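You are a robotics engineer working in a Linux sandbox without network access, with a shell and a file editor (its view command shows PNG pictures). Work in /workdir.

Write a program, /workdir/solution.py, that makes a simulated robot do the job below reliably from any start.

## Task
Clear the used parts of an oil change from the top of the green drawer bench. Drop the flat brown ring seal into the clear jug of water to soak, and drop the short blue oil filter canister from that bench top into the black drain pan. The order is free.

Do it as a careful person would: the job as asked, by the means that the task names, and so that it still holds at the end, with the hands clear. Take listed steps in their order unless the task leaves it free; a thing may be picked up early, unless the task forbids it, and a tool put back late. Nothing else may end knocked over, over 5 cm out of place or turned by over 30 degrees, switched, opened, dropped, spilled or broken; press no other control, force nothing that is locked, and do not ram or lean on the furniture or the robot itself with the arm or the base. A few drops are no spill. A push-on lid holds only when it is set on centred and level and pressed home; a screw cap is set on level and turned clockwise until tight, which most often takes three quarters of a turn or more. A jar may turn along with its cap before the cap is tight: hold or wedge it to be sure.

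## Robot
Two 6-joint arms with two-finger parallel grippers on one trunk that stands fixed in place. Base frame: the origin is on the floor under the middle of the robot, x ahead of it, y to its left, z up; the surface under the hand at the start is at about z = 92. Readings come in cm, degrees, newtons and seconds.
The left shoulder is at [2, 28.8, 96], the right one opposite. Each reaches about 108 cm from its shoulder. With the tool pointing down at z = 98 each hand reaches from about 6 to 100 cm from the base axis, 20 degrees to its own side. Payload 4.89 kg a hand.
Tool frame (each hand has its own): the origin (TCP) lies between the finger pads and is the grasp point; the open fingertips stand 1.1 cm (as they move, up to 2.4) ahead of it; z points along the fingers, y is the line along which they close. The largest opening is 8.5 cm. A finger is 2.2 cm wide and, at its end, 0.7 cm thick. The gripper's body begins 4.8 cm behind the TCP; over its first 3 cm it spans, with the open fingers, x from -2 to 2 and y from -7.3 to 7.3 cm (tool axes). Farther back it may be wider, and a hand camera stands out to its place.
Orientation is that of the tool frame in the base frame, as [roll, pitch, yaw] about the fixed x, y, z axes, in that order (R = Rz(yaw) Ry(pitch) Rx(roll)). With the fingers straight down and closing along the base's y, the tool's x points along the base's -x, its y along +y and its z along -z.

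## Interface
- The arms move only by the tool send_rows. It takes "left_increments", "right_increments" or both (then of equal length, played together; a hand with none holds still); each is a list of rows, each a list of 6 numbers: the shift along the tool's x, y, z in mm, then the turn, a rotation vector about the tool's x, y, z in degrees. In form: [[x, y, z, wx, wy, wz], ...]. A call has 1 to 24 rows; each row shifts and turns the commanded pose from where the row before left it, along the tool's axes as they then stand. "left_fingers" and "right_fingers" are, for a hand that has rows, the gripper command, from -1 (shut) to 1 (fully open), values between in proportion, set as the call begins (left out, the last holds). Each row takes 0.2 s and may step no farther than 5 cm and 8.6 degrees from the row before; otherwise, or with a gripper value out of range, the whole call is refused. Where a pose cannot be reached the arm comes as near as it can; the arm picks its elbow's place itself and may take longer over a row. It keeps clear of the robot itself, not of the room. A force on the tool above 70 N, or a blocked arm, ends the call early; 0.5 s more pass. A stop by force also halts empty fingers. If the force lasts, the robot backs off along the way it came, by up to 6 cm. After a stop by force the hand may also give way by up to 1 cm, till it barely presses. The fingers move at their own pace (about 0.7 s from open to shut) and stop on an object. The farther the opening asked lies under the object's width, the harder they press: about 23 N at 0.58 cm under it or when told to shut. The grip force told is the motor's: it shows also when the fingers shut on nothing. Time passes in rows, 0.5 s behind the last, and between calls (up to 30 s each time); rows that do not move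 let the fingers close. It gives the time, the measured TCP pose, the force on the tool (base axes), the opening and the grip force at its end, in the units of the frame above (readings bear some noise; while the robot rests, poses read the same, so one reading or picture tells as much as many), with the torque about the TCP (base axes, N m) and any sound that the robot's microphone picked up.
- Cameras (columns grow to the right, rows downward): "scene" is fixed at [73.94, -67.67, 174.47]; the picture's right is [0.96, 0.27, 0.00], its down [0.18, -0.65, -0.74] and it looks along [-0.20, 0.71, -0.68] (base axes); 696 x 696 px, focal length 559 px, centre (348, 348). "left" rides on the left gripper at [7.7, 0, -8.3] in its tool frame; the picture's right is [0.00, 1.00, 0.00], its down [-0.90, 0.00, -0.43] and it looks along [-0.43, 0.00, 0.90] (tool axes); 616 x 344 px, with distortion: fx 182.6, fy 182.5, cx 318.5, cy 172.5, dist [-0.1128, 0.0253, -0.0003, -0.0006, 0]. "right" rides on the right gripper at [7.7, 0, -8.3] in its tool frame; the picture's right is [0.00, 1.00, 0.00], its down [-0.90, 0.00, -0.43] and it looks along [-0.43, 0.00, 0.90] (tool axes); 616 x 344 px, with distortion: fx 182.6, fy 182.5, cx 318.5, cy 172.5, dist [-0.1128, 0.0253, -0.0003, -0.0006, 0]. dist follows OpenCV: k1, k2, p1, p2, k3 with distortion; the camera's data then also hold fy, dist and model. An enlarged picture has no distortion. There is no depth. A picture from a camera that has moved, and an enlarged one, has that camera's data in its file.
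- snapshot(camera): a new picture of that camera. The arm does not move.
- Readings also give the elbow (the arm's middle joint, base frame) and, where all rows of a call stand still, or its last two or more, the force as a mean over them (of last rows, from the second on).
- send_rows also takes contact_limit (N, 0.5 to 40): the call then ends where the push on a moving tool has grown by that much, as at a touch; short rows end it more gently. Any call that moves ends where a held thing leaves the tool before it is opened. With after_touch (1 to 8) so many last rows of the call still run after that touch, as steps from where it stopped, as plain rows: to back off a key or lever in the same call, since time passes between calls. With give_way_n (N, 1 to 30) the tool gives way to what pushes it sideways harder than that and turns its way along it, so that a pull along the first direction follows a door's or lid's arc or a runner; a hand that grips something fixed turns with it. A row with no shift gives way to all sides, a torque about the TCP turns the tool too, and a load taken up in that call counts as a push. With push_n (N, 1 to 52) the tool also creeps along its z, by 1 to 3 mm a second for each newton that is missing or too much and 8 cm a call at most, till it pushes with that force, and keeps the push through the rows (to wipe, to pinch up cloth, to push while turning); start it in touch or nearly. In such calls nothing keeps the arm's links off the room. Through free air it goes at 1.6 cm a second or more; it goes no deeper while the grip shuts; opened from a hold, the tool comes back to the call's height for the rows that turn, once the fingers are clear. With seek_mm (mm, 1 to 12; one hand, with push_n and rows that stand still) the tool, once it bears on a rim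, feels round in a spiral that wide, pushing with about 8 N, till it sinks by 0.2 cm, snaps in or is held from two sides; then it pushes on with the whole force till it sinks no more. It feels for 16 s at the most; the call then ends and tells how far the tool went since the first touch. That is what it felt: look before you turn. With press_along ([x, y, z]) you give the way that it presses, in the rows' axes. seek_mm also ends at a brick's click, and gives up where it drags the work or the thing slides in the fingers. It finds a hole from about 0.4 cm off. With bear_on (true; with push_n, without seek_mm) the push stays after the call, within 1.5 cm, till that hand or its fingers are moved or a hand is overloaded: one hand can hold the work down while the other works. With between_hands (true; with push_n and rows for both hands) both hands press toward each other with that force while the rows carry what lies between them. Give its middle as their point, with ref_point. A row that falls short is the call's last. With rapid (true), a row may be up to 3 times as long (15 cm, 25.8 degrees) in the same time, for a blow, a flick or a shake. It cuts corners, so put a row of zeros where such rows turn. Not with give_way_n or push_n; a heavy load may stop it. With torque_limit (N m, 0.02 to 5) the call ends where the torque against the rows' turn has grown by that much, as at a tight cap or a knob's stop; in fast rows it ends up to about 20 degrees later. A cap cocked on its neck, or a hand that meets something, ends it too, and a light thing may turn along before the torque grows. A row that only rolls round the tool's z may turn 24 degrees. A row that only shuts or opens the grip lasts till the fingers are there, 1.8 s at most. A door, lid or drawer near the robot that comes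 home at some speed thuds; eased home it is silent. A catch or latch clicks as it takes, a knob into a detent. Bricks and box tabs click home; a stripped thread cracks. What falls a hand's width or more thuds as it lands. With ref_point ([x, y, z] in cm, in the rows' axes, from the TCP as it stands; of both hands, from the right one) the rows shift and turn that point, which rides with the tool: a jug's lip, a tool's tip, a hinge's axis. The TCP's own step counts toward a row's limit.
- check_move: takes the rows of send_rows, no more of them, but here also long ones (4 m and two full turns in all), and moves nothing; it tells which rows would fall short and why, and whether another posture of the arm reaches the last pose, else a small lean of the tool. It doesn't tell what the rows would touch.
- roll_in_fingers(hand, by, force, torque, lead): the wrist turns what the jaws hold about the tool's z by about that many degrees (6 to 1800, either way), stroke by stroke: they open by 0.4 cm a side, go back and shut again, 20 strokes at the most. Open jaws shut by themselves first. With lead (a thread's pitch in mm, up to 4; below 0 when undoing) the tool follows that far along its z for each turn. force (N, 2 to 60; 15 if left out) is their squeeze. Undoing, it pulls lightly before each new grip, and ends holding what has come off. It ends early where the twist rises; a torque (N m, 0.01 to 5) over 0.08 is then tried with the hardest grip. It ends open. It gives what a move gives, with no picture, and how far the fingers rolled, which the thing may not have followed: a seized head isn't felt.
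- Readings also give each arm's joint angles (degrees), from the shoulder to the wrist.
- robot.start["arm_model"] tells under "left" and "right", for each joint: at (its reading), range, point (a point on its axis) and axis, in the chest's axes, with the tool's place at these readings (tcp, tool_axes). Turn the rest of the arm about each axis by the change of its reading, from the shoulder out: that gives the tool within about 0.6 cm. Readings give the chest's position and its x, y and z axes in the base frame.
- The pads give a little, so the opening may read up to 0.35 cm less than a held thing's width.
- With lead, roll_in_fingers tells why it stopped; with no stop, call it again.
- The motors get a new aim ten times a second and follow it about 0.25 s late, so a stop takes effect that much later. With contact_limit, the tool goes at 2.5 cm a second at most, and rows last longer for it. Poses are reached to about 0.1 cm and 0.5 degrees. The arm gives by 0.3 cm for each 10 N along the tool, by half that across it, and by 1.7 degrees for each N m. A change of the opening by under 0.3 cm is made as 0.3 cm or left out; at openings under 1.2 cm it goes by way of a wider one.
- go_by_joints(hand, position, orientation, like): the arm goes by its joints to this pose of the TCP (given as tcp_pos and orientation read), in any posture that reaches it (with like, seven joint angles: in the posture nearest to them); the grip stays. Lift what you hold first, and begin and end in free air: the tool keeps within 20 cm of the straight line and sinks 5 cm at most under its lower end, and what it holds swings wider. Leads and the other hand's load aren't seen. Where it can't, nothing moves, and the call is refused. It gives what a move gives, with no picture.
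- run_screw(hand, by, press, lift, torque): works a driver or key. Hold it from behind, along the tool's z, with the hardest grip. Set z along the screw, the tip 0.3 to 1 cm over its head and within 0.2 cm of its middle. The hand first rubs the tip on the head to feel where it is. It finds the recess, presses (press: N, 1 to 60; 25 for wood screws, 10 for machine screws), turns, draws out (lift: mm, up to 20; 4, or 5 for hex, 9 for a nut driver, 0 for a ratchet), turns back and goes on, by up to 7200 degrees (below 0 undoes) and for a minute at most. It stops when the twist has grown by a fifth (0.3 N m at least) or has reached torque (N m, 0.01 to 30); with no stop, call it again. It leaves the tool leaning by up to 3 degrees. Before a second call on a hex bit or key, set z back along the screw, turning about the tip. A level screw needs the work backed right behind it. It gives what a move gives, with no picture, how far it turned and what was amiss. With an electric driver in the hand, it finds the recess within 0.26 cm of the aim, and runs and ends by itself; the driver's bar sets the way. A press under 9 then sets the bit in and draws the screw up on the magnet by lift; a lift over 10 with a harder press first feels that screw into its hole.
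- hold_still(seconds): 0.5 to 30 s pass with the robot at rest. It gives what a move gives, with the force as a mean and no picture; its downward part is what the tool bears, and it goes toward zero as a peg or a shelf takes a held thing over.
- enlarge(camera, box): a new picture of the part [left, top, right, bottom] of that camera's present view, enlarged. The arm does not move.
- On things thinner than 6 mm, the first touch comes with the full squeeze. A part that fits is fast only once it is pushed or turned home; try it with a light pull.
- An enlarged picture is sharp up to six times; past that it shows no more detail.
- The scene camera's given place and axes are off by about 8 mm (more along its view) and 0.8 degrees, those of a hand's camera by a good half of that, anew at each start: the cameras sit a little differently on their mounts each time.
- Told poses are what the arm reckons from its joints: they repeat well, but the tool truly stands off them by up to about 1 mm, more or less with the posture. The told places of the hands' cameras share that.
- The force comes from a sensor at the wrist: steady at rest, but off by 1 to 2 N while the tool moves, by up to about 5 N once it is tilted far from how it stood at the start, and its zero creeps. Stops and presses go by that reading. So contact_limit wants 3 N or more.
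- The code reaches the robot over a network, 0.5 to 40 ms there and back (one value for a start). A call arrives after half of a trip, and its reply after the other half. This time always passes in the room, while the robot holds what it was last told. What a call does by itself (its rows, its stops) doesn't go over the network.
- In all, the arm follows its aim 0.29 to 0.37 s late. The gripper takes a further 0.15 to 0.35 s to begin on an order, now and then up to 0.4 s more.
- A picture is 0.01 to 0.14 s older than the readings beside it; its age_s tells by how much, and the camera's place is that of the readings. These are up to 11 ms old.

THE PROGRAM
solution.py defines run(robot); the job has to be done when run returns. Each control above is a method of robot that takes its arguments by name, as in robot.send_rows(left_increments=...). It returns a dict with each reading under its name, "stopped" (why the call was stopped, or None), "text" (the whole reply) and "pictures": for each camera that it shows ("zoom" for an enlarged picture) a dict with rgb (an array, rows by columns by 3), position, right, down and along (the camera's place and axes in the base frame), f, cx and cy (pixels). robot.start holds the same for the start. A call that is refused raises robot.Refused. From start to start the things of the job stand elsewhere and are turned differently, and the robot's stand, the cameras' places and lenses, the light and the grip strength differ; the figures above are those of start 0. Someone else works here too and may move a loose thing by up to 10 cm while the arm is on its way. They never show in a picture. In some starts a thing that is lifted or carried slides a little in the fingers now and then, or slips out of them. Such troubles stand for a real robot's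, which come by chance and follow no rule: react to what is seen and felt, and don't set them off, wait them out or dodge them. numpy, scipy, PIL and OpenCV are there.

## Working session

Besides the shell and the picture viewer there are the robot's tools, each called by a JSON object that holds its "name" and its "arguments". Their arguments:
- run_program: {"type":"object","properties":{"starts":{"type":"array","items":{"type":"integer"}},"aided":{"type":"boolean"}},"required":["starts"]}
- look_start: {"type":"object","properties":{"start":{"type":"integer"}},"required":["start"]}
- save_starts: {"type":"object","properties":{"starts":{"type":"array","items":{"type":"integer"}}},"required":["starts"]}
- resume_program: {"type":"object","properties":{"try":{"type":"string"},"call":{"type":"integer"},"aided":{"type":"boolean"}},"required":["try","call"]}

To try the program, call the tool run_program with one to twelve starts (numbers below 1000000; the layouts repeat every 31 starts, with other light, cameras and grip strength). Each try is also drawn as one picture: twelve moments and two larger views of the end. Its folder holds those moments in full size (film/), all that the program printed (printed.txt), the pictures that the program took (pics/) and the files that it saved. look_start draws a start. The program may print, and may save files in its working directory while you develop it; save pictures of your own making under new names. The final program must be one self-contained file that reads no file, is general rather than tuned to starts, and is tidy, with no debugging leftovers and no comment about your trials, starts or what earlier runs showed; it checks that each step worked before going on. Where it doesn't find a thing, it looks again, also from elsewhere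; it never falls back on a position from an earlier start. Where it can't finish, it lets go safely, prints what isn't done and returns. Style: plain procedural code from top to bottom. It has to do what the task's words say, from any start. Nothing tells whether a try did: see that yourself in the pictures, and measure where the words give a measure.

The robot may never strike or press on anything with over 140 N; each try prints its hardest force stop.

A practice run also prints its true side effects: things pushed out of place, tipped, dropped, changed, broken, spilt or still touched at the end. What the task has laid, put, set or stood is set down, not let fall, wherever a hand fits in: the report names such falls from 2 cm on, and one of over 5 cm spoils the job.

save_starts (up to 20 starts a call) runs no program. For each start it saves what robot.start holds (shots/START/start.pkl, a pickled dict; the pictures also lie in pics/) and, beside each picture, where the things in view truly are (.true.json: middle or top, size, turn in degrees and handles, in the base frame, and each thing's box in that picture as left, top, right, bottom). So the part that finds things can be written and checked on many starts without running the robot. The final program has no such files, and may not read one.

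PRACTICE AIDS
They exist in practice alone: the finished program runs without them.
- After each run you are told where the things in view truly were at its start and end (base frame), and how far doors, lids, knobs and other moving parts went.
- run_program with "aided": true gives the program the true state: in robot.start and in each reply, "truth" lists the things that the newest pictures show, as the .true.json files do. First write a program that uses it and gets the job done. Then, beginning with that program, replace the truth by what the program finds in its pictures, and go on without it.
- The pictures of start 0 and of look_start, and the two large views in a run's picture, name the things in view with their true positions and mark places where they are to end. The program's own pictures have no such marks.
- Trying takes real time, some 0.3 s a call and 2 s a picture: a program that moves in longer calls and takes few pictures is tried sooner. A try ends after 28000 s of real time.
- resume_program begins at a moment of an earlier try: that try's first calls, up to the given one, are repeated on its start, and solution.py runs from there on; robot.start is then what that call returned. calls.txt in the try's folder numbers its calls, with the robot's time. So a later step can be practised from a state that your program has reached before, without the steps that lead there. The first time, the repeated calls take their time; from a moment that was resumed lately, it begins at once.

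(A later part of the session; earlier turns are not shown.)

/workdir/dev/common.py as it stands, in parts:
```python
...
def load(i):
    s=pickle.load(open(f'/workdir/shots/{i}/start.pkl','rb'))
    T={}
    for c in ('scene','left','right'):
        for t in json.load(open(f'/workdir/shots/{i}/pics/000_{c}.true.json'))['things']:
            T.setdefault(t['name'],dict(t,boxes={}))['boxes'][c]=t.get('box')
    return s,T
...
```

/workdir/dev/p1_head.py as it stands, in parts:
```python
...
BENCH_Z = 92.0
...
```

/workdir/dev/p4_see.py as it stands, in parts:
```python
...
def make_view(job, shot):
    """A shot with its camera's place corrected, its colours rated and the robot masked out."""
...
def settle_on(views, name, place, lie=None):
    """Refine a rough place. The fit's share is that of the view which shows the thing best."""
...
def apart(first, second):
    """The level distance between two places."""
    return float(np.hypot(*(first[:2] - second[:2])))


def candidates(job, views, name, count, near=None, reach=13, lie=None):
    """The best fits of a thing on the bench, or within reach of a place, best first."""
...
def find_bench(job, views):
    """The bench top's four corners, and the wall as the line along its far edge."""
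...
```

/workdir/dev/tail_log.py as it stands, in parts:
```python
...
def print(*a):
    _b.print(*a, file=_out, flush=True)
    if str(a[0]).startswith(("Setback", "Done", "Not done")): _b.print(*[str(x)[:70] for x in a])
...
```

View /workdir/runs/011_start6/film.png

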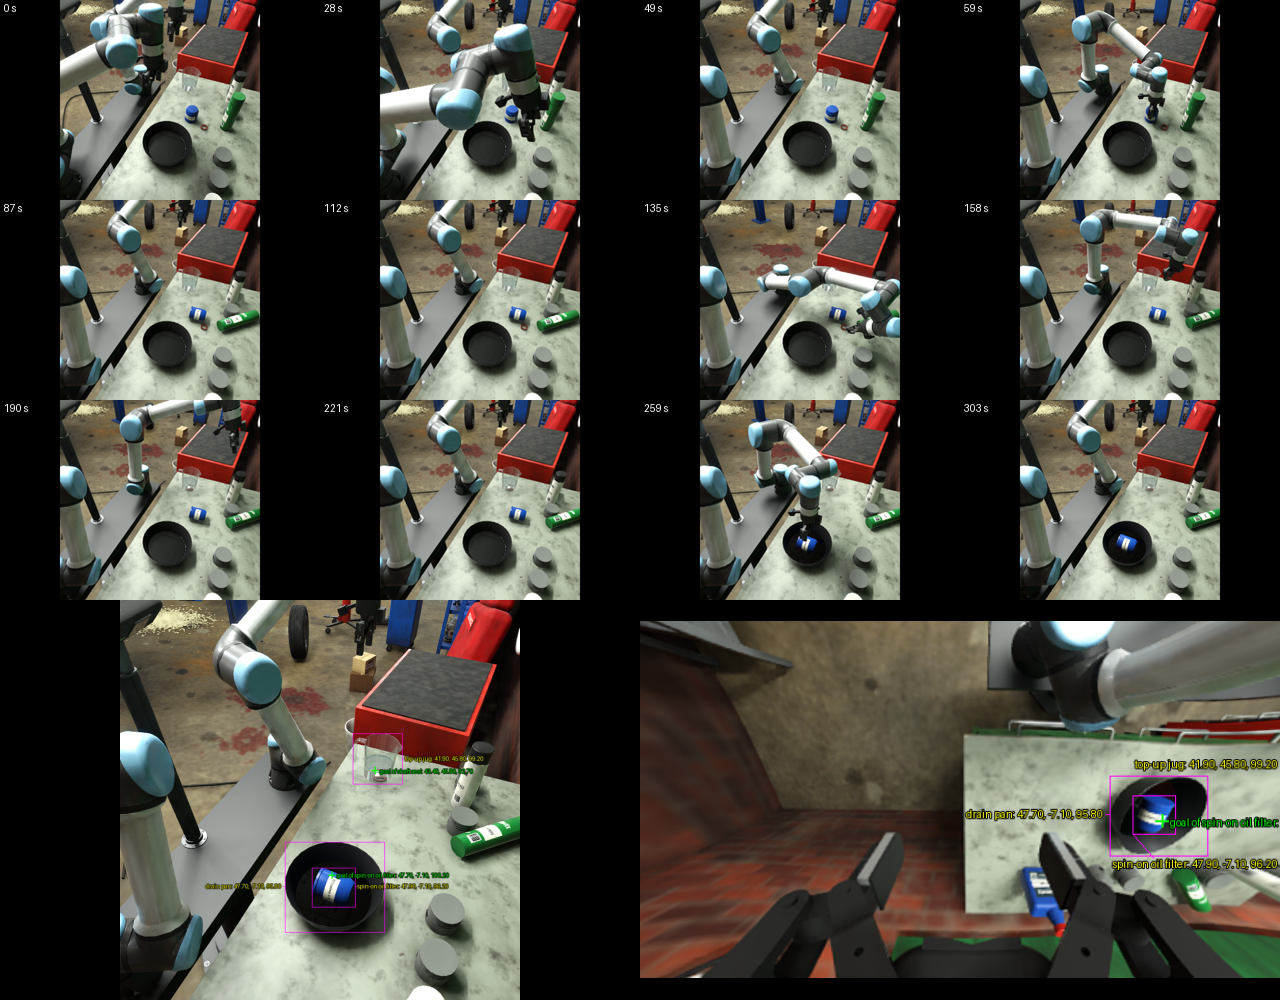

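```bash
cd /workdir/runs; cat 011_start18/dev.txt | cut -c1-200; echo ==========; cat 011_start44/dev.txt | cut -c1-200
```

```text
SURVEY 8 t=48 wall 102.8 {'left': [0.48, -0.25, -0.17], 'right': [-0.02, -0.42, -0.25]}
    filter [65.1  18.89] lie None s3.96 q1.00
    pan [ 50.94 -16.89] lie None s1.21 q0.87
    seal [55.29 12.12] lie None s1.20 q0.98
    jug [65.85 41.47] lie None s2.00 q1.00
    clutter [('bot', 78.8, -31.7, 2.4), ('cap', 78.7, 46.8, 2.06), ('whi', 79.1, -21.3, 2.25), ('pis', 80.0, -10.2, 2.88), ('pis', 79.8, 1.8, 1.94), ('pis', 79.7, 34.7, 1.55), ('pis', 79.0, 55.7, 0.79
GRASP filter left [65.1  18.89 98.2   0.    0.    0.  ] standoff [ 65.1   18.89 106.7 ] gap 4.7
  fingers left 8.5 -> 8.5 force 0.1 [-0.2, -0.2, 0.0]
LOOK 10 left filter moved 0.30 [65.2  19.17] lie None s1.99 q1.00
  move t=61.0 left [ 65.25  19.16 102.45   0.1   -0.2   -0.4 ] off [ 0.05 -0.01  4.25] w 8.5 F [-0.4, 0.6, 1.2] stopped in row 13 (left hand): the force on the tool changed by as much as was asked; th
  fingers left 8.5 -> 8.5 force 0.4 [0.0, 0.2, 0.5]
Setback: the hand met something on its way onto the filter
SURVEY 18 t=109 wall 102.8 {'left': [0.48, -0.25, -0.17], 'right': [-0.02, -0.42, -0.25]}
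    filter [62.31 12.98] lie None s4.16 q1.00
    pan [ 51.03 -16.88] lie None s1.22 q0.83
    seal [55.3  11.95] lie None s2.49 q0.98
    jug [65.83 41.52] lie None s1.99 q1.00
    clutter [('bot', 79.0, -31.5, 1.58), ('cap', 78.7, 46.9, 2.47), ('whi', 79.3, -21.4, 1.98), ('pis', 80.0, -10.2, 2.08), ('pis', 79.8, 1.9, 1.84), ('pis', 78.9, 55.7, 1.77), ('pis', 79.6, 34.7, 1.6
GRASP seal left [  54.99   11.9    94.4  -171.56  -20.      0.  ] standoff [ 52.12  11.47 102.39] gap 2.7
  fingers left 6.6 -> 6.65 force 0.1 [0.0, 0.2, 0.1]
LOOK 20 left seal moved 0.72 [55.52 12.63] lie None s2.00 q1.00
  move t=126.8 left [  55.26   12.62   94.89 -171.67  -20.     -0.09] off [ 0.04  0.04 -0.01] w 6.65 F [-0.8, 1.2, 1.2] 
LOOK 22 left seal moved 0.10 [55.49 12.54] lie None s1.99 q1.00
  move t=129.9 left [  55.33   12.55   94.02 -171.67  -20.     -0.09] off [ 0.11 -0.03  1.12] w 6.65 F [-0.5, 1.4, 2.1] stopped in row 12 (left hand): the force on the tool changed by as much as was a
  fingers left 0 -> 4.17 force 36.8 [-0.3, 1.1, 0.6]
  move t=137.3 left [  54.1    11.41   96.63 -171.67  -20.     -0.09] off [ 0.    0.05 -0.02] w 4.17 F [-0.6, 1.3, 0.7] 
  move t=145.3 left [  65.9    41.52  112.89 -119.9     0.2     0.  ] off [ 0.07  0.   -0.11] w 4.17 F [-0.6, 0.0, -0.4] 
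LOOK 24 left jug moved 0.57 [66.06 42.03] lie None s1.39 q0.92
  move t=150.8 left [  66.05   42.03  105.14 -120.3    -0.      0.1 ] off [-0.01 -0.   -0.06] w 4.17 F [0.1, 0.5, -0.4] 
LOOK 26 left jug moved 0.47 [65.66 41.8 ] lie None s0.41 q0.62
  fingers left 5.5 -> 5.53 force 0.0 [0.0, 0.3, 0.0]
  fingers left 8.5 -> 8.5 force 0.1 [0.1, 0.1, -0.3]
SURVEY 33 t=192 wall 102.8 {'left': [0.48, -0.25, -0.17], 'right': [-0.02, -0.42, -0.25]}
    filter [62.26 13.08] lie None s4.14 q1.00
    pan [ 50.97 -16.79] lie None s1.39 q0.93
    clutter [('bot', 78.8, -31.8, 2.15), ('cap', 78.8, 46.8, 1.64), ('whi', 79.2, -21.3, 2.76), ('pis', 80.0, -10.2, 2.47), ('pis', 79.8, 1.8, 2.13), ('pis', 79.6, 34.6, 1.46), ('pis', 65.8, 41.4, 0.8
Setback: the jug is not in sight
SURVEY 41 t=235 wall 102.8 {'left': [0.48, -0.25, -0.11], 'right': [-0.02, -0.42, -0.25]}
    filter [62.27 13.06] lie None s3.96 q1.00
    pan [ 50.85 -17.  ] lie None s1.35 q0.87
    jug [65.91 41.5 ] lie None s1.78 q0.99
    seal [65.91 41.5 ] lie None s1.78 q0.99
    clutter [('bot', 78.7, -31.8, 2.09), ('cap', 78.6, 46.7, 1.69), ('whi', 79.2, -21.3, 2.17), ('pis', 80.0, -10.3, 2.14), ('pis', 79.7, 1.9, 1.78), ('pis', 79.7, 34.7, 1.77), ('pis', 78.9, 55.8, 1.0
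GRASP filter left [62.27 13.06 98.2   0.    0.    0.  ] standoff [ 62.27  13.06 106.7 ] gap 8.1
  fingers left 8.5 -> 8.5 force 0.1 [-0.2, -0.2, -0.3]
LOOK 43 left filter moved 0.33 [62.43 13.36] lie None s1.99 q1.00
  move t=249.4 left [62.44 13.38 98.2   0.2   0.4   0.  ] off [ 0.01  0.02 -0.  ] w 8.5 F [-0.3, -0.1, 0.3] 
LOOK 45 left filter moved 0.15 [62.38 13.5 ] lie None s0.32 q0.60
  fingers left 0 -> 7.56 force 36.6 [0.2, 0.2, 0.2]
  move t=254.8 left [ 62.44  13.39 100.12   0.1    0.4    0.  ] off [ 0.    0.01 -0.08] w 7.56 F [-0.3, 0.0, -2.9] 
  move t=256.6 left [ 62.46  13.38 103.07   0.1    0.4    0.  ] off [ 0.02 -0.01 -0.05] w 7.56 F [-0.7, 0.1, -3.5] 
  move t=260.9 left [ 62.45  13.38 102.15   0.   -54.7    0.  ] off [ 0.01 -0.01  0.03] w 7.56 F [2.4, -1.3, -4.4] 
  fingers left 8.5 -> 8.5 force 0.0 [2.5, -1.3, -1.9]
Setback: laid the filter down for the test
SURVEY 53 t=313 wall 103.2 {'left': [0.48, -0.25, -0.11], 'right': [-0.02, -0.42, -0.25]}
    filter [64.52  4.95] lie -8 s4.18 q1.00
    pan [ 51.17 -16.79] lie None s1.05 q0.85
    jug [65.93 41.52] lie None s1.89 q1.00
    seal [65.93 41.52] lie None s1.89 q1.00
    clutter [('bot', 78.9, -31.6, 2.08), ('cap', 78.8, 46.9, 2.33), ('whi', 79.1, -21.2, 1.93), ('pis', 80.1, -10.8, 2.65), ('pis', 79.8, 1.7, 1.92), ('pis', 79.7, 34.7, 1.78), ('pis', 79.1, 55.9, 1.6
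GRASP filter left [64.52  4.95 96.2  -8.    0.    0.  ] standoff [ 64.52   4.95 104.7 ] gap 6.0
  fingers left 8.5 -> 8.5 force 0.1 [-0.2, -0.5, -0.2]
LOOK 55 left filter moved 0.13 [64.62  5.04] lie -8 s2.00 q1.00
  move t=329.1 left [64.6   5.04 96.19 -8.2  -0.4   0.  ] off [-0.02  0.   -0.01] w 8.47 F [-0.3, -0.4, 0.2] 
LOOK 57 left filter moved 0.40 [64.61  5.44] lie -8 s0.49 q0.63
  fingers left 0 -> 7.56 force 36.6 [-0.8, -0.3, 0.3]
  move t=334.1 left [64.61  5.04 98.14 -8.2  -0.4   0.  ] off [ 0.01  0.   -0.05] w 7.56 F [-0.6, -0.3, -3.3] 
  move t=339.6 left [ 51.25 -16.87 107.81   0.1   -0.2   -0.2 ] off [ 0.08 -0.08  0.02] w 7.56 F [-0.6, 0.1, -2.9] 
LOOK 59 left pan moved 0.55 [ 51.24 -16.24] lie None s0.46 q0.71
  move t=347.4 left [ 51.1  -16.73  96.59   0.1   -0.3   -0.2 ] off [-0.07  0.06  0.5 ] w 7.56 F [-0.9, -0.3, -2.2] stopped in row 16 (left hand): the force on the tool changed by as much as was asked
  fingers left 0 -> 7.56 force 37.0 [-0.6, 0.0, -2.8]
  fingers left 8.5 -> 8.5 force 0.1 [-0.7, -0.3, 0.0]
SURVEY 66 t=390 wall 102.8 {'left': [0.48, -0.25, -0.11], 'right': [-0.02, -0.42, -0.25]}
    filter [ 50.38 -16.89] lie 4 s1.07 q0.93
    pan [ 51.13 -16.7 ] lie None s1.14 q0.79
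    clutter [('bot', 78.8, -31.7, 2.37), ('cap', 78.6, 46.7, 1.6), ('whi', 79.1, -21.3, 2.68), ('pis', 79.9, -10.2, 2.32), ('pis', 79.7, 34.6, 1.82), ('pis', 79.7, 2.0, 1.77), ('pis', 65.1, 41.2, 0.87
Setback: the seal is not in sight
SURVEY 73 t=422 wall 102.8 {'left': [0.48, -0.25, -0.11], 'right': [-0.02, -0.42, -0.25]}
    filter [ 50.34 -16.  ] lie 0 s0.98 q0.97
    pan [ 51.16 -16.77] lie None s1.02 q0.81
    clutter [('bot', 78.8, -31.7, 2.38), ('cap', 78.7, 46.8, 1.66), ('whi', 78.9, -20.8, 2.69), ('pis', 80.0, -10.2, 2.59), ('pis', 79.8, 1.8, 1.83), ('pis', 79.7, 34.7, 1.66), ('pis', 66.0, 41.5, 0.9
Setback: the seal is not in sight
SURVEY 81 t=466 wall 102.8 {'left': [0.48, -0.25, -0.14], 'right': [-0.02, -0.42, -0.25]}
    filter [ 50.52 -16.31] lie 0 s1.04 q0.95
    pan [ 51.21 -16.88] lie None s0.98 q0.76
    jug [65.92 41.48] lie None s1.90 q0.99
    seal [65.92 41.48] lie None s1.90 q0.99
    clutter [('bot', 79.0, -31.6, 1.51), ('cap', 78.6, 46.9, 2.33), ('whi', 79.3, -21.6, 2.16), ('pis', 80.0, -10.3, 2.1), ('pis', 79.0, 55.8, 1.86), ('pis', 79.8, 1.9, 1.68), ('pis', 79.7, 34.8, 1.61
Done: the filter is in the pan.
Done: the seal is in the jug.
==========
SURVEY 8 t=46 wall 98.2 {'left': [0.06, -0.14, 0.59], 'right': [-0.27, 0.08, -0.2]}
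    filter [59.99  7.74] lie None s2.88 q1.00
    pan [ 53.42 -15.47] lie None s1.22 q0.82
    seal [40.39  6.52] lie None s1.53 q0.98
    jug [52.11 38.01] lie None s1.97 q1.00
    clutter [('bot', 74.2, -45.1, 1.79), ('cap', 73.9, 33.7, 2.96), ('whi', 74.3, -34.4, 3.03), ('pis', 75.3, -23.7, 2.9), ('pis', 75.2, -11.5, 2.53), ('pis', 75.0, 21.6, 2.08), ('pis', 74.4, 42.8, 1.
GRASP filter left [59.99  7.74 98.2   0.    0.    0.  ] standoff [ 59.99   7.74 106.7 ] gap 4.5
  fingers left 8.5 -> 8.53 force 0.0 [0.3, 0.3, -0.1]
LOOK 10 left filter moved 8.88 [66.68  1.9 ] lie None s0.96 q0.88
GRASP filter left [66.68  1.9  98.2   5.93  7.12  0.  ] standoff [ 65.41   1.77 106.6 ] gap 3.8
  fingers left 8.5 -> 8.53 force 0.2 [-0.3, 0.5, 0.3]
LOOK 12 left filter moved 0.19 [66.87  1.92] lie None s1.86 q0.98
  move t=68.0 left [66.84  1.89 98.12  5.79  7.2  -0.1 ] off [-0.03 -0.03 -0.08] w 8.53 F [-0.7, -0.2, 0.3] 
LOOK 14 left filter moved 0.31 [66.62  2.11] lie None s0.22 q0.48
  fingers left 0 -> 7.41 force 31.5 [-1.8, -0.4, 3.6]
  move t=72.9 left [ 66.82   1.88 100.01   5.79   7.3   -0.1 ] off [-0.02 -0.01 -0.11] w 7.41 F [-0.4, 0.5, -3.1] 
  move t=74.8 left [ 66.83   1.93 102.97   5.79   7.3   -0.1 ] off [ 0.01  0.05 -0.04] w 7.41 F [-0.1, 0.2, -2.3] 
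  move t=83.3 left [ 66.13   2.21 101.89   6.39 -40.8   -0.45] off [-0.69  0.33 -0.12] w 7.41 F [0.1, -0.8, -4.0] 
Setback: the left hand fell short of its aim
Setback: the left hand has no free way with the filter
  move t=86.1 left [ 66.07   2.17  98.91   6.39 -40.9   -0.45] off [-0.06 -0.04  0.79] w 7.41 F [0.0, 0.1, -4.4] stopped in row 10 (left hand): the force on the tool changed by as much as was asked; t
  fingers left 8.5 -> 8.53 force 0.0 [0.2, -1.0, -0.7]
SURVEY 22 t=137 wall 98.2 {'left': [0.06, -0.14, 0.59], 'right': [-0.3, 0.11, -0.17]}
    filter [66.83  1.96] lie 4 s4.62 q0.97
    pan [ 53.14 -15.12] lie None s1.04 q0.80
    seal [40.37  6.49] lie None s1.40 q0.99
    jug [52.07 38.03] lie None s1.96 q0.99
    clutter [('bot', 74.3, -45.2, 1.6), ('cap', 74.0, 33.6, 2.17), ('whi', 74.4, -34.7, 2.49), ('pis', 75.1, -11.5, 2.51), ('pis', 75.3, -23.8, 2.37), ('pis', 74.5, 42.8, 2.37), ('pis', 75.0, 21.6, 2.
GRASP seal left [ 40.27   6.49  94.42   0.   -10.     0.  ] standoff [ 41.75   6.49 102.79] gap 3.5
  fingers left 6.6 -> 6.63 force 0.0 [0.1, 0.6, 0.7]
LOOK 24 left seal moved 0.09 [40.42  6.56] lie None s1.84 q1.00
  move t=151.6 left [40.35  6.6  95.01  0.2  -9.9   0.  ] off [0.03 0.04 0.09] w 6.63 F [0.5, 0.2, 0.5] 
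LOOK 26 left seal moved 0.05 [40.43  6.61] lie None s2.00 q1.00
  move t=155.2 left [40.3   6.6  93.87 -0.3  -9.9   0.  ] off [-0.02  0.04  0.95] w 6.63 F [0.0, 0.2, 1.0] stopped in row 14 (left hand): the force on the tool changed by as much as was asked; the com
  fingers left 0 -> 4.22 force 30.9 [0.2, 0.0, -0.2]
  move t=162.3 left [40.28  6.59 96.5  -0.3  -9.9   0.  ] off [-0.01 -0.01  0.03] w 4.22 F [0.0, -0.3, -0.7] 
  move t=170.6 left [ 51.99  37.99 112.97   0.1    0.1   -0.1 ] off [-0.08 -0.04 -0.03] w 4.22 F [-0.2, 0.4, -0.1] 
LOOK 28 left jug moved 0.02 [52.05 38.03] lie None s1.53 q0.89
  move t=175.9 left [ 52.12  38.05 105.23   0.1    0.1   -0.1 ] off [0.07 0.02 0.03] w 4.22 F [-0.1, 0.0, 0.3] 
LOOK 30 left jug moved 0.31 [52.37 38.02] lie None s0.51 q0.64
  fingers left 5.5 -> 5.58 force 0.0 [-0.3, 0.1, 0.4]
  fingers left 8.5 -> 8.53 force 0.1 [0.0, 0.1, 0.1]
SURVEY 38 t=227 wall 98.2 {'left': [0.06, -0.14, 0.56], 'right': [-0.3, 0.11, -0.17]}
    filter [66.85  2.01] lie 8 s4.67 q1.00
    pan [ 53.27 -15.44] lie None s1.31 q0.87
    jug [52.17 38.01] lie None s1.89 q1.00
    seal [52.17 38.01] lie None s1.89 q1.00
    clutter [('bot', 74.2, -45.2, 1.76), ('cap', 74.0, 33.7, 3.16), ('whi', 74.4, -34.7, 2.94), ('pis', 75.3, -23.8, 3.26), ('pis', 75.2, -11.5, 3.06), ('pis', 75.0, 21.6, 2.92), ('pis', 74.5, 42.9, 1
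GRASP filter right [66.85  2.01 96.2   8.    4.81  0.23] standoff [ 66.14   1.88 104.67] gap 3.6
  fingers right 8.5 -> 8.53 force 0.0 [0.6, 0.0, 0.5]
LOOK 40 right filter moved 0.23 [66.99  2.19] lie 8 s1.51 q0.90
  move t=243.1 right [66.97  2.12 96.16  7.83  4.8   0.4 ] off [-0.02 -0.07 -0.04] w 8.53 F [0.9, -0.2, 0.3] 
LOOK 42 right filter moved 0.27 [66.74  2.27] lie 8 s0.50 q0.66
  fingers right 0 -> 7.34 force 30.6 [0.9, -0.1, -0.2]
  move t=248.4 right [65.82  2.14 98.15  7.83  4.8   0.4 ] off [ 0.05  0.02 -0.01] w 7.34 F [0.6, -0.1, -2.1] 
  move t=250.9 right [ 64.16   2.13 107.58  18.79   5.    -0.1 ] off [10.89 17.57 -0.18] w 2.58 F [0.9, -0.3, 0.7] stopped in row 9 (right hand): the held thing left the tool; the commanded pose is no
  fingers right 0 -> 0.0 force 24.8 [0.8, 0.4, 0.8]
Setback: the filter slipped out of the fingers
  fingers right 8.5 -> 8.53 force 0.1 [-0.1, 0.5, 0.4]
SURVEY 50 t=304 wall 98.2 {'left': [0.06, -0.14, 0.56], 'right': [-0.27, 0.08, -0.2]}
    pan [ 53.3  -15.31] lie None s1.19 q0.81
    jug [52.15 38.02] lie None s1.95 q1.00
    seal [52.15 38.02] lie None s1.95 q1.00
    clutter [('bot', 74.3, -45.1, 1.81), ('cap', 74.0, 33.6, 2.67), ('whi', 74.4, -34.7, 2.97), ('pis', 75.2, -23.8, 3.01), ('pis', 75.2, -11.5, 2.81), ('pis', 74.9, 21.4, 2.35), ('pis', 74.5, 42.8, 2
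Setback: the filter is not in sight
SURVEY 58 t=342 wall 98.2 {'left': [0.06, -0.14, 0.56], 'right': [-0.27, 0.08, -0.2]}
    filter [65.79  2.81] lie 12 s4.32 q0.96
    pan [ 53.07 -15.22] lie None s1.10 q0.82
    jug [52.16 37.99] lie None s1.91 q1.00
    seal [52.16 37.99] lie None s1.91 q1.00
    clutter [('bot', 74.2, -45.1, 1.74), ('cap', 74.0, 33.7, 2.39), ('whi', 74.2, -34.5, 2.6), ('pis', 75.1, -11.5, 2.29), ('pis', 74.5, 42.8, 2.08), ('pis', 75.3, -23.8, 1.96), ('pis', 75.1, 21.7, 1.
GRASP filter left [65.79  2.81 96.2  12.    8.81 -0.09] standoff [ 64.65   2.58 104.62] gap 3.7
  fingers left 8.5 -> 8.53 force 0.0 [0.2, -0.2, 0.6]
LOOK 60 left filter moved 0.28 [65.81  3.09] lie 12 s1.51 q0.90
  move t=358.3 left [65.77  3.02 96.24 11.85  9.   -0.3 ] off [-0.04 -0.07  0.04] w 8.53 F [-0.1, -0.4, 0.9] 
LOOK 62 left filter moved 0.04 [65.84  3.12] lie 12 s0.42 q0.59
  fingers left 0 -> 7.45 force 30.8 [-0.6, 0.3, 1.1]
  move t=363.5 left [64.57  3.02 98.16 11.87  8.7  -0.2 ] off [ 0.    0.   -0.08] w 7.45 F [-0.2, -0.6, -2.8] 
  move t=370.2 left [ 53.09 -15.19 107.83  19.84   8.9   -0.4 ] off [ 0.02  0.03 -0.01] w 7.34 F [0.0, -0.3, -2.4] 
LOOK 64 left pan moved 0.91 [ 53.85 -14.76] lie None s0.39 q0.65
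  move t=378.1 left [ 53.   -15.29  96.46  19.92   9.2    0.1 ] off [-0.07 -0.07  0.32] w 7.34 F [-0.3, -0.5, -1.9] stopped in row 16 (left hand): the force on the tool changed by as much as was asked
  fingers left 0 -> 7.34 force 29.0 [-0.3, -0.5, -2.1]
  fingers left 8.5 -> 8.53 force 0.1 [-0.3, -0.5, 0.6]
SURVEY 72 t=432 wall 98.2 {'left': [0.06, -0.14, 0.56], 'right': [-0.27, 0.08, -0.2]}
    filter [ 53.72 -15.74] lie 20 s1.47 q0.81
    pan [ 53.44 -15.25] lie None s1.10 q0.78
    jug [52.17 38.02] lie None s1.80 q0.99
    seal [52.17 38.02] lie None s1.80 q0.99
    clutter [('bot', 74.3, -45.1, 2.26), ('cap', 74.1, 33.6, 3.18), ('whi', 74.5, -34.6, 3.41), ('pis', 75.2, -23.8, 3.41), ('pis', 75.0, 21.5, 2.75), ('pis', 75.2, -11.4, 2.73), ('pis', 74.5, 42.7, 1
Done: the filter is in the pan.
Done: the seal is in the jug.
```

View /workdir/runs/011_start18/film.png

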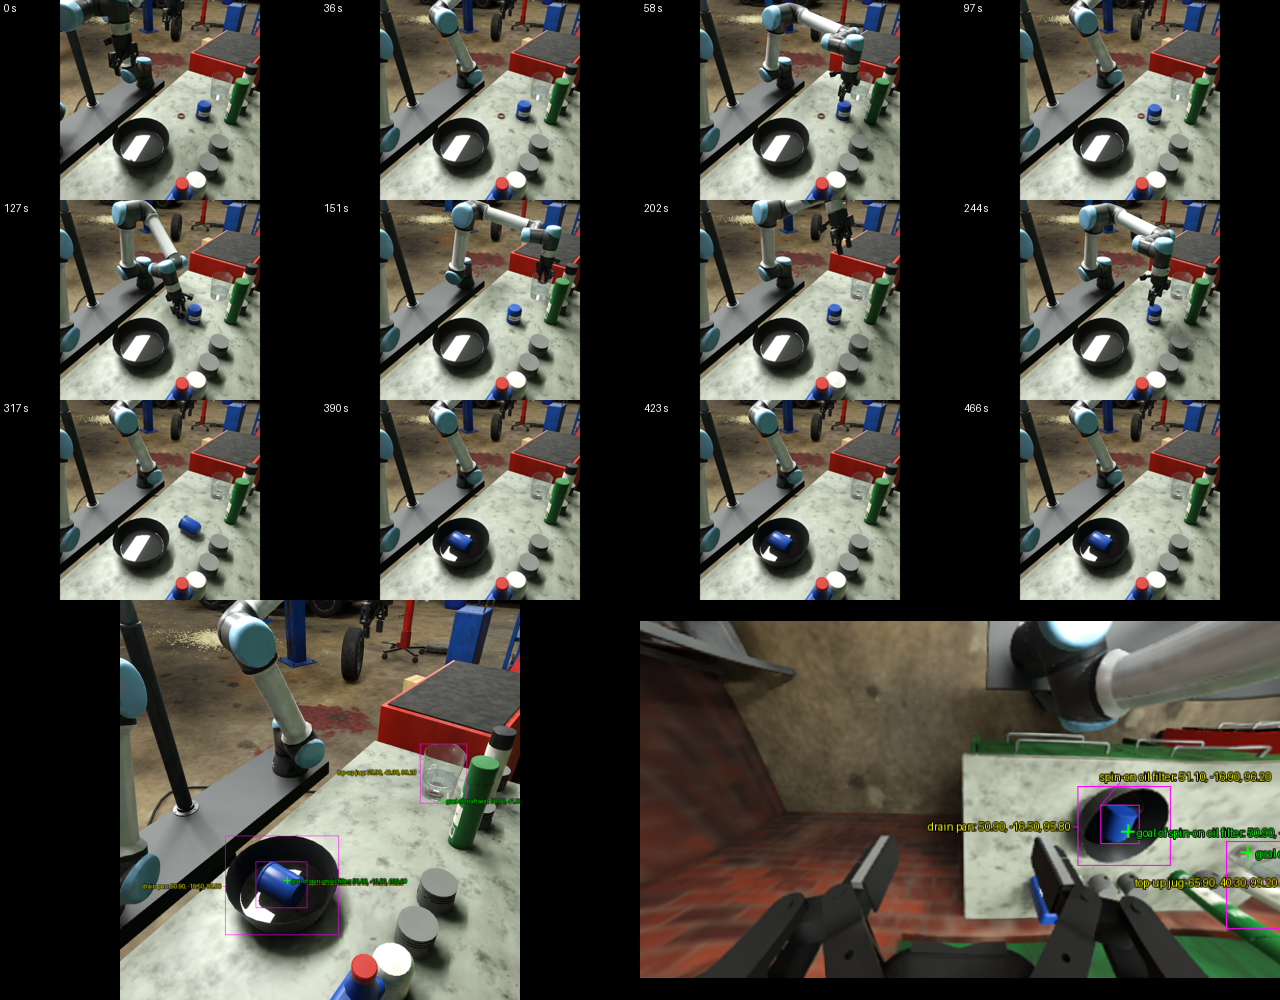

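```bash
cd /workdir/runs; ls -l --time-style=full-iso 011_start*/dev.txt ../solution.py; cat 011_start13/dev.txt | cut -c1-200 | grep -v clutter | head -70; cd ../dev; cat t_rep.py
```

```text
-rw-r--r-- 1 agent agent 48870 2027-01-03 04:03:12.189012101 +0000 ../solution.py
-rw-r--r-- 1 agent agent  6998 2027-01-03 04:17:46.031851226 +0000 011_start13/dev.txt
-rw-r--r-- 1 agent agent  7834 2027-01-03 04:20:19.923856851 +0000 011_start18/dev.txt
-rw-r--r-- 1 agent agent  5580 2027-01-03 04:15:29.947846252 +0000 011_start3/dev.txt
-rw-r--r-- 1 agent agent  7785 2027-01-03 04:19:27.127854921 +0000 011_start44/dev.txt
-rw-r--r-- 1 agent agent  5207 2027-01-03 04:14:17.131843591 +0000 011_start6/dev.txt
-rw-r--r-- 1 agent agent  5333 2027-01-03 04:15:09.811845516 +0000 011_start8/dev.txt
SURVEY 8 t=48 wall 98.2 {'left': [0.34, -0.5, -0.45], 'right': [0.73, -0.53, -0.42]}
    filter [59.82  7.69] lie None s2.95 q1.00
    pan [ 53.67 -15.38] lie None s1.13 q0.81
    seal [40.31  6.15] lie None s1.77 q1.00
    jug [51.8  37.91] lie None s1.94 q1.00
GRASP filter left [59.82  7.69 98.2   0.    0.    0.  ] standoff [ 59.82   7.69 106.7 ] gap 4.6
  fingers left 8.5 -> 8.51 force 0.1 [0.7, -0.7, -0.2]
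LOOK 10 left filter moved 5.59 [56.56  3.15] lie None s2.10 q1.00
GRASP filter left [ 56.56   3.15  98.2  -80.     0.     0.  ] standoff [ 56.56   3.15 106.7 ] gap 3.8
  fingers left 8.5 -> 8.51 force 0.1 [0.3, -0.3, 1.1]
LOOK 12 left filter moved 0.11 [56.67  3.15] lie None s2.10 q1.00
  move t=72.4 left [ 56.71   3.14  98.22 -80.1   -0.     0.1 ] off [ 0.04 -0.01  0.02] w 8.51 F [0.1, -0.2, 0.0] 
LOOK 14 left filter moved 0.48 [57.12  3.34] lie None s0.14 q0.47
  fingers left 0 -> 7.52 force 25.2 [0.7, 0.6, 2.2]
  move t=77.7 left [ 56.71   4.32 100.09 -80.1    0.1   -0.3 ] off [ 0.   -0.02 -0.13] w 7.52 F [0.4, -0.9, -3.5] 
  move t=79.8 left [ 56.69   4.35 103.14 -80.1    0.1   -0.3 ] off [-0.02  0.03  0.05] w 7.52 F [0.3, -0.4, -2.8] 
  move t=84.5 left [ 56.71   4.31 102.14 -79.95 -55.1   -0.17] off [ 0.   -0.01  0.05] w 7.52 F [-1.1, 0.0, -2.5] 
  fingers left 8.5 -> 8.47 force 0.0 [-0.4, -0.3, -0.1]
Setback: laid the filter down for the test
SURVEY 22 t=134 wall 98.2 {'left': [0.34, -0.5, -0.45], 'right': [0.7, -0.53, -0.39]}
    filter [57.19  2.33] lie 92 s1.41 q0.90
    pan [ 53.62 -15.42] lie None s1.19 q0.84
    seal [40.34  6.17] lie None s1.69 q0.99
    jug [51.83 37.91] lie None s1.97 q1.00
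GRASP seal left [ 40.24   6.17  94.42   0.   -10.     0.  ] standoff [ 41.72   6.17 102.79] gap 3.5
  fingers left 6.6 -> 6.61 force 0.0 [0.4, -0.8, -0.5]
LOOK 24 left seal moved 0.42 [40.4   6.58] lie None s2.01 q1.00
  move t=149.2 left [40.29  6.57 94.96 -0.22 -9.7   0.1 ] off [-0.01 -0.01  0.04] w 6.61 F [0.5, -0.8, 1.2] 
LOOK 26 left seal moved 0.10 [40.5   6.62] lie None s2.00 q1.00
  move t=152.8 left [ 40.33   6.53  93.93  -0.3  -10.2    0.  ] off [ 0.03 -0.05  1.01] w 6.61 F [0.2, -0.1, 1.2] stopped in row 14 (left hand): the force on the tool changed by as much as was asked; 
  fingers left 0 -> 4.22 force 25.8 [-0.2, -0.6, 0.2]
  move t=159.9 left [ 40.3    6.54  96.53  -0.2  -10.2    0.  ] off [-0.06 -0.02  0.01] w 4.22 F [0.0, 0.2, -0.8] 
  move t=168.3 left [ 51.81  37.93 113.03   0.2   -0.1    0.4 ] off [-0.02  0.02  0.03] w 4.14 F [0.5, 0.0, 0.4] 
LOOK 28 left jug moved 0.30 [52.03 38.12] lie None s1.45 q0.90
  move t=173.9 left [ 52.06  38.06 105.14   0.2    0.1   -0.1 ] off [ 0.03 -0.06 -0.06] w 4.14 F [0.6, -0.4, 0.1] 
LOOK 30 left jug moved 0.26 [52.3  38.14] lie None s0.41 q0.59
  fingers left 5.5 -> 5.55 force 0.2 [0.3, -0.4, 0.7]
  fingers left 8.5 -> 8.51 force 0.0 [1.1, 0.1, 0.6]
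SURVEY 38 t=226 wall 98.2 {'left': [0.34, -0.5, -0.45], 'right': [0.7, -0.53, -0.39]}
    filter [57.15  2.37] lie 92 s1.13 q0.90
    pan [ 53.5  -15.39] lie None s1.27 q0.84
    jug [51.9  37.88] lie None s1.84 q0.97
    seal [51.9  37.88] lie None s1.84 q0.97
GRASP filter left [ 57.15   2.37  96.2  -88.     3.05   0.05] standoff [ 57.13   2.75 104.69] gap 3.8
  fingers left 8.5 -> 8.51 force 0.1 [0.6, -1.6, 0.0]
LOOK 40 left filter moved 0.17 [57.3   2.46] lie 92 s1.07 q0.81
  move t=241.7 left [ 57.38   2.41  96.36 -88.08   3.3    0.4 ] off [ 0.08 -0.05  0.16] w 8.51 F [0.2, -0.1, 0.9] 
LOOK 42 left filter moved 0.33 [57.62  2.52] lie 92 s0.33 q0.57
  fingers left 0 -> 7.68 force 25.5 [0.1, 0.0, 3.6]
  move t=247.0 left [ 57.34   3.52  98.28 -88.08   3.2    0.4 ] off [-0.04 -0.09 -0.08] w 7.68 F [0.1, -0.1, -2.7] 
  move t=249.3 left [ 57.73   7.66 102.97 -95.78   3.2    0.3 ] off [ 4.23 23.05 -4.99] w 3.99 F [0.4, -0.5, -0.2] stopped in row 8 (left hand): the held thing left the tool; the commanded pose is now
  fingers left 0 -> 0.0 force 21.3 [0.4, -0.7, 0.3]
Setback: the filter slipped out of the fingers
  fingers left 8.5 -> 8.51 force 0.0 [0.3, -0.5, -0.1]
SURVEY 50 t=301 wall 98.2 {'left': [0.34, -0.5, -0.45], 'right': [0.7, -0.53, -0.39]}
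    filter [57.11  8.35] lie 84 s2.83 q0.91
    pan [ 53.6  -15.49] lie None s1.32 q0.83
    jug [51.84 37.91] lie None s1.84 q0.99
    seal [51.84 37.91] lie None s1.84 q0.99
GRASP filter left [57.11  8.35 96.2  84.    0.    0.  ] standoff [ 57.11   8.35 104.7 ] gap 4.8
  fingers left 8.5 -> 8.51 force 0.0 [-0.2, -1.7, 0.3]
LOOK 52 left filter moved 0.53 [57.38  8.81] lie 84 s1.55 q0.90
  move t=317.0 left [57.38  8.81 96.22 84.4  -0.   -0.1 ] off [ 0.   -0.    0.02] w 8.51 F [0.4, -0.6, 0.5] 
LOOK 54 left filter moved 0.12 [57.27  8.86] lie 84 s0.40 q0.62
  fingers left 0 -> 7.45 force 25.8 [0.3, -0.5, 0.1]
  move t=324.1 left [57.39  8.82 98.25 84.4   0.1  -0.1 ] off [0.01 0.01 0.03] w 7.45 F [-0.4, -0.8, -3.1] 
  move t=331.4 left [ 53.52 -15.51 107.87  79.8   -0.2    0.  ] off [-0.08 -0.02  0.05] w 7.37 F [0.1, 0.1, -3.1] 
LOOK 56 left pan moved 0.33 [ 53.93 -15.46] lie None s0.25 q0.67
  move t=339.1 left [ 53.61 -15.48  97.12  79.8   -0.1   -0.  ] off [0.01 0.01 1.  ] w 7.33 F [0.0, -1.3, -2.2] stopped in row 15 (left hand): the force on the tool changed by as much as was asked; th
  fingers left 0 -> 7.33 force 24.4 [0.0, -0.9, -1.9]
import pickle,numpy as np
np.set_printoptions(precision=2,suppress=True,linewidth=220)
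Ws=pickle.load(open('worlds.pkl','rb')); R={**pickle.load(open('see0.pkl','rb')),**pickle.load(open('see1.pkl','rb'))}
E=np.array([R[i]['err'][h] for i in R for h in ('left','right')]); print('cam err',E.mean(0),E.std(0),np.abs(E).max(0),'time',np.mean([r['t'] for r in R.values()]))
w=np.array([[ (R[i]['wall'][1])/R[i]['wall'][0][0]-Ws[i]['back'],np.degrees(R[i]['wall'][0][1]),*np.ptp(R[i]['bench'],axis=0)] for i in R]); print('wall',w.mean(0),w.min(0),w.max(0))
for n,k in (('seal','seal'),('filter','filter'),('pan','pan'),('jug','jug'),('J','jug'),('JZ','jug'),('green can','gcan'),('capped can','wcan'),('bottle','bottle'),('white canister','wfilter'),('piston','pistons')):
    good=[];bad=[];miss=[]
    for i in sorted(R):
        T=np.atleast_2d(Ws[i][k]); hit=set()
        for rank,c in enumerate(R[i][n]):
            d=c['at'][:2]-T; j=np.linalg.norm(d,axis=1).argmin()
            if np.linalg.norm(d[j])<2.5 and j not in hit:
                hit.add(j); good.append([*d[j],c['score'],c['share'],i])
                if rank>=len(T): miss.append((i,'rank',rank))
            else: bad.append([c['score'],c['share'],i])
        if len(hit)<len(T): miss.append((i,len(T)-len(hit)))
    g=np.array(good);b=np.array(bad+[[0,0,-1]])
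    print('%-10s'%n,'bias',g[:,:2].mean(0),'sd',g[:,:2].std(0),'max',np.abs(g[:,:2]).max(0),'score',np.percentile(g[:,2],[0,10,50]),'q',np.percentile(g[:,3],[0,10,50]),'| false score',np.sort(b[:,0])[-3:],'q',np.sort(b[:,1])[-3:],miss)
```

```bash
cd /workdir/dev; cat > replay.py <<'E'
import pickle,glob,sys,build,re,os
exec(build.src)
np.set_printoptions(precision=2,suppress=True,linewidth=220)
Ws=pickle.load(open('/workdir/dev/worlds.pkl','rb'))
def surveys(run):
    """yield (index, job, survey shots, close shots)"""
    L=pickle.load(open(f'/workdir/runs/{run}/log.pkl','rb'))
    for k in range(len(L)-6):
        cams=[(e['shots'][0]['camera'],len(e['shots'])) for e in L[k:k+7]]
        if cams==[('left',1)]*3+[('right',1)]*3+[('scene',1)]:
            close=[]
            j=k+7
            while j<len(L) and len(L[j]['shots'])==2 and L[j]['shots'][0]['pose'][2]>BENCH_Z+32:
                close.append(L[j]['shots']); j+=1
            yield k,{'camera error':L[k+6]['err'],'things':{},'clutter':[]},[e['shots'][0] for e in L[k:k+7]],close
def runs(*pat):
    return sorted(os.path.basename(os.path.dirname(p)) for q in pat for p in glob.glob(f'/workdir/runs/{q}/log.pkl'))
def world(run): return Ws[int(run.split('start')[1])%31]
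E
cat > t_jug.py <<'E'
from replay import *
for run in runs('009*','011*')[int(sys.argv[1])::2]:
    W=world(run)
    for n,(k,job,shots,close) in enumerate(surveys(run)):
        if n>3 and 'start18' not in run: break
        views=[make_view(job,s) for s in shots]; find_bench(job,views)
        C=candidates(job,views,'jug',6)
        def what(p):
            names=[('jug',W['jug']),('wfil',W['wfilter']),('wcan',W['wcan']),('bot',W['bottle'])]+[('pis',q) for q in W['pistons']]
            n,q=min(names,key=lambda a:apart(np.array(a[1]),p)); return n if apart(np.array(q),p)<4 else '?'
        s=' '.join('%s %.2f'%(what(c['at']),c['score']) for c in C[:5])
        t=''
        if close:
            cv=[make_view(job,x) for x in close[-1]]
            t=' | close jug %.2f'%settle_on(cv,'jug',np.r_[W['jug'],92.])['share']+' at pistons '+' '.join('%.2f'%settle_on(cv,'jug',np.r_[q,92.])['share'] for q in W['pistons'] if apart(np.array(q),np.array(W['jug']))<30)
        print(run,k,'wall %.1f/%.0f'%(job['wall'][1],W['back']),s,t,flush=True)
E
export OMP_NUM_THREADS=1; (python3 t_jug.py 0 > o0 2>&1 &  python3 t_jug.py 1 > o1 2>&1; wait); cat o0 o1
```

```text
009_start1 0 wall 107.8/108 jug 0.44 bot 0.04 ? 0.02 bot 0.01 bot 0.01  | close jug 1.00 at pistons 0.02
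009_start1 12 wall 107.8/108 jug 0.53 bot 0.04 ? 0.03 ? 0.02 ? 0.01  | close jug 1.00 at pistons 0.02
009_start1 24 wall 107.8/108 jug 0.21 ? 0.04 bot 0.01 ? 0.01  | close jug 0.95 at pistons 0.03
009_start1 38 wall 107.8/108 jug 0.46 bot 0.01 bot 0.01  | close jug 0.94 at pistons 0.00
009_start2 0 wall 97.2/98 jug 1.61 ? 0.06 bot 0.02 ? 0.00  | close jug 1.00 at pistons 0.00
009_start2 8 wall 100.8/98 jug 1.45 ? 0.05 bot 0.05 ? 0.02 ? 0.00  | close jug 1.00 at pistons 0.00
009_start2 22 wall 99.8/98 jug 1.18 ? 0.06 bot 0.02 ? 0.01  | close jug 0.99 at pistons 0.00
009_start2 30 wall 101.2/98 jug 1.10 ? 0.05 bot 0.03 bot 0.03 ? 0.01  | close jug 0.99 at pistons 0.00
009_start24 0 wall 108.8/108 jug 1.02 bot 0.04 ? 0.01 ? 0.01  | close jug 1.00 at pistons 0.05 0.04
009_start24 14 wall 108.8/108 jug 2.10 bot 0.08 ? 0.04 ? 0.00  | close jug 1.00 at pistons 0.04 0.04
009_start24 26 wall 108.8/108 jug 1.04 ? 0.13 bot 0.02 ? 0.01  | close jug 1.00 at pistons 0.02 0.03
009_start24 40 wall 108.8/108 jug 2.14 bot 0.04  | close jug 1.00 at pistons 0.04 0.02
011_start13 0 wall 98.2/98 jug 0.59 bot 0.04 ? 0.04 bot 0.03  | close jug 0.99 at pistons 0.01 0.02
011_start13 14 wall 98.2/98 jug 0.31 bot 0.03 ? 0.01 ? 0.01  | close jug 1.00 at pistons 0.00 0.02
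011_start13 30 wall 98.2/98 jug 0.56 bot 0.03 ? 0.01  | close jug 0.98 at pistons 0.01 0.01
011_start13 42 wall 98.2/98 jug 0.41 bot 0.05 bot 0.05 ? 0.01 ? 0.01  | close jug 0.99 at pistons 0.01 0.02
011_start3 0 wall 102.8/103 jug 1.15 bot 0.06 ? 0.03  | close jug 1.00 at pistons 0.00 0.01
011_start3 14 wall 102.8/103 jug 1.10 bot 0.07 ? 0.02 ? 0.01  | close jug 1.00 at pistons 0.00 0.00
011_start3 30 wall 102.8/103 jug 0.79 bot 0.06 bot 0.03 ? 0.01 ? 0.00  | close jug 0.99 at pistons 0.00 0.01
011_start3 44 wall 102.8/103 jug 0.59 bot 0.07 ? 0.03 ? 0.01 ? 0.01  | close jug 0.98 at pistons 0.00 0.01
011_start6 0 wall 98.8/98 jug 1.04 bot 0.04 bot 0.03  | close jug 1.00 at pistons 
011_start6 12 wall 98.8/98 jug 0.99 bot 0.03 ? 0.01 pis 0.01  | close jug 1.00 at pistons 
011_start6 28 wall 98.8/98 jug 0.30 bot 0.05 ? 0.02 ? 0.01 ? 0.01  | close jug 0.93 at pistons 
011_start6 42 wall 98.8/98 jug 0.57 bot 0.03 ? 0.01 ? 0.00  | close jug 0.98 at pistons 
009_start19 0 wall 103.2/103 jug 0.56 ? 0.11 bot 0.05  | close jug 1.00 at pistons 0.07 0.06
009_start19 16 wall 103.2/103 jug 0.85 bot 0.03 ? 0.01  | close jug 1.00 at pistons 0.06 0.03
009_start19 30 wall 103.2/103 jug 0.24 bot 0.03 ? 0.01 ? 0.00  | close jug 0.99 at pistons 0.06 0.04
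009_start23 0 wall 103.2/103 jug 1.69 ? 0.07 bot 0.05 ? 0.01  | close jug 1.00 at pistons 
009_start23 14 wall 103.2/103 jug 1.20 bot 0.03 ? 0.01 ? 0.00 ? 0.00  | close jug 1.00 at pistons 
009_start23 28 wall 103.2/103 jug 1.32 bot 0.04 ? 0.01 ? 0.01 ? 0.00  | close jug 1.00 at pistons 
009_start4 0 wall 103.2/103 jug 0.33 ? 0.12 wfil 0.05 bot 0.04 ? 0.01  | close jug 1.00 at pistons 
009_start4 16 wall 103.8/103 jug 0.26 bot 0.05 wfil 0.04 bot 0.02 ? 0.01  | close jug 1.00 at pistons 
009_start4 30 wall 103.2/103 jug 0.21 bot 0.05 wfil 0.03 ? 0.01 ? 0.01  | close jug 0.98 at pistons 
011_start18 0 wall 102.8/103 jug 1.16 ? 0.06 bot 0.03 bot 0.03  | close jug 1.00 at pistons 0.00 0.00
011_start18 10 wall 102.8/103 jug 0.54 bot 0.04 ? 0.04  | close jug 1.00 at pistons 0.00 0.00
011_start18 26 wall 102.8/103 jug 0.91 ? 0.07 bot 0.03 
011_start18 33 wall 102.8/103 jug 0.41 bot 0.06 ? 0.05  | close jug 1.00 at pistons 0.00 0.00
011_start18 45 wall 103.2/103 jug 0.57 bot 0.02 ? 0.01  | close jug 1.00 at pistons 0.00 0.00
011_start18 59 wall 102.8/103 jug 0.43 bot 0.07 
011_start18 66 wall 102.8/103 jug 0.89 bot 0.02 
011_start18 73 wall 102.8/103 jug 0.41 bot 0.08  | close jug 1.00 at pistons 0.00 0.00
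011_start44 0 wall 98.2/98 jug 0.71 ? 0.04 bot 0.03  | close jug 1.00 at pistons 0.02 0.04
011_start44 14 wall 98.2/98 jug 0.39 bot 0.02 ? 0.02  | close jug 1.00 at pistons 0.01 0.05
011_start44 30 wall 98.2/98 jug 0.56 bot 0.03 ? 0.02 ? 0.00  | close jug 1.00 at pistons 0.01 0.03
011_start44 42 wall 98.2/98 jug 0.41 bot 0.04 ? 0.02  | close jug 0.99 at pistons 0.01 0.03
011_start8 0 wall 98.8/98 jug 0.88 ? 0.04 bot 0.01  | close jug 1.00 at pistons 0.00 0.00
011_start8 12 wall 98.8/98 jug 1.73 ? 0.01 ? 0.00  | close jug 1.00 at pistons 0.00 0.00
011_start8 28 wall 98.8/98 jug 0.57 bot 0.02 ? 0.02 ? 0.01  | close jug 0.99 at pistons 0.00 0.00
011_start8 42 wall 98.8/98 jug 1.06 bot 0.01  | close jug 0.97 at pistons 0.00 0.00
```

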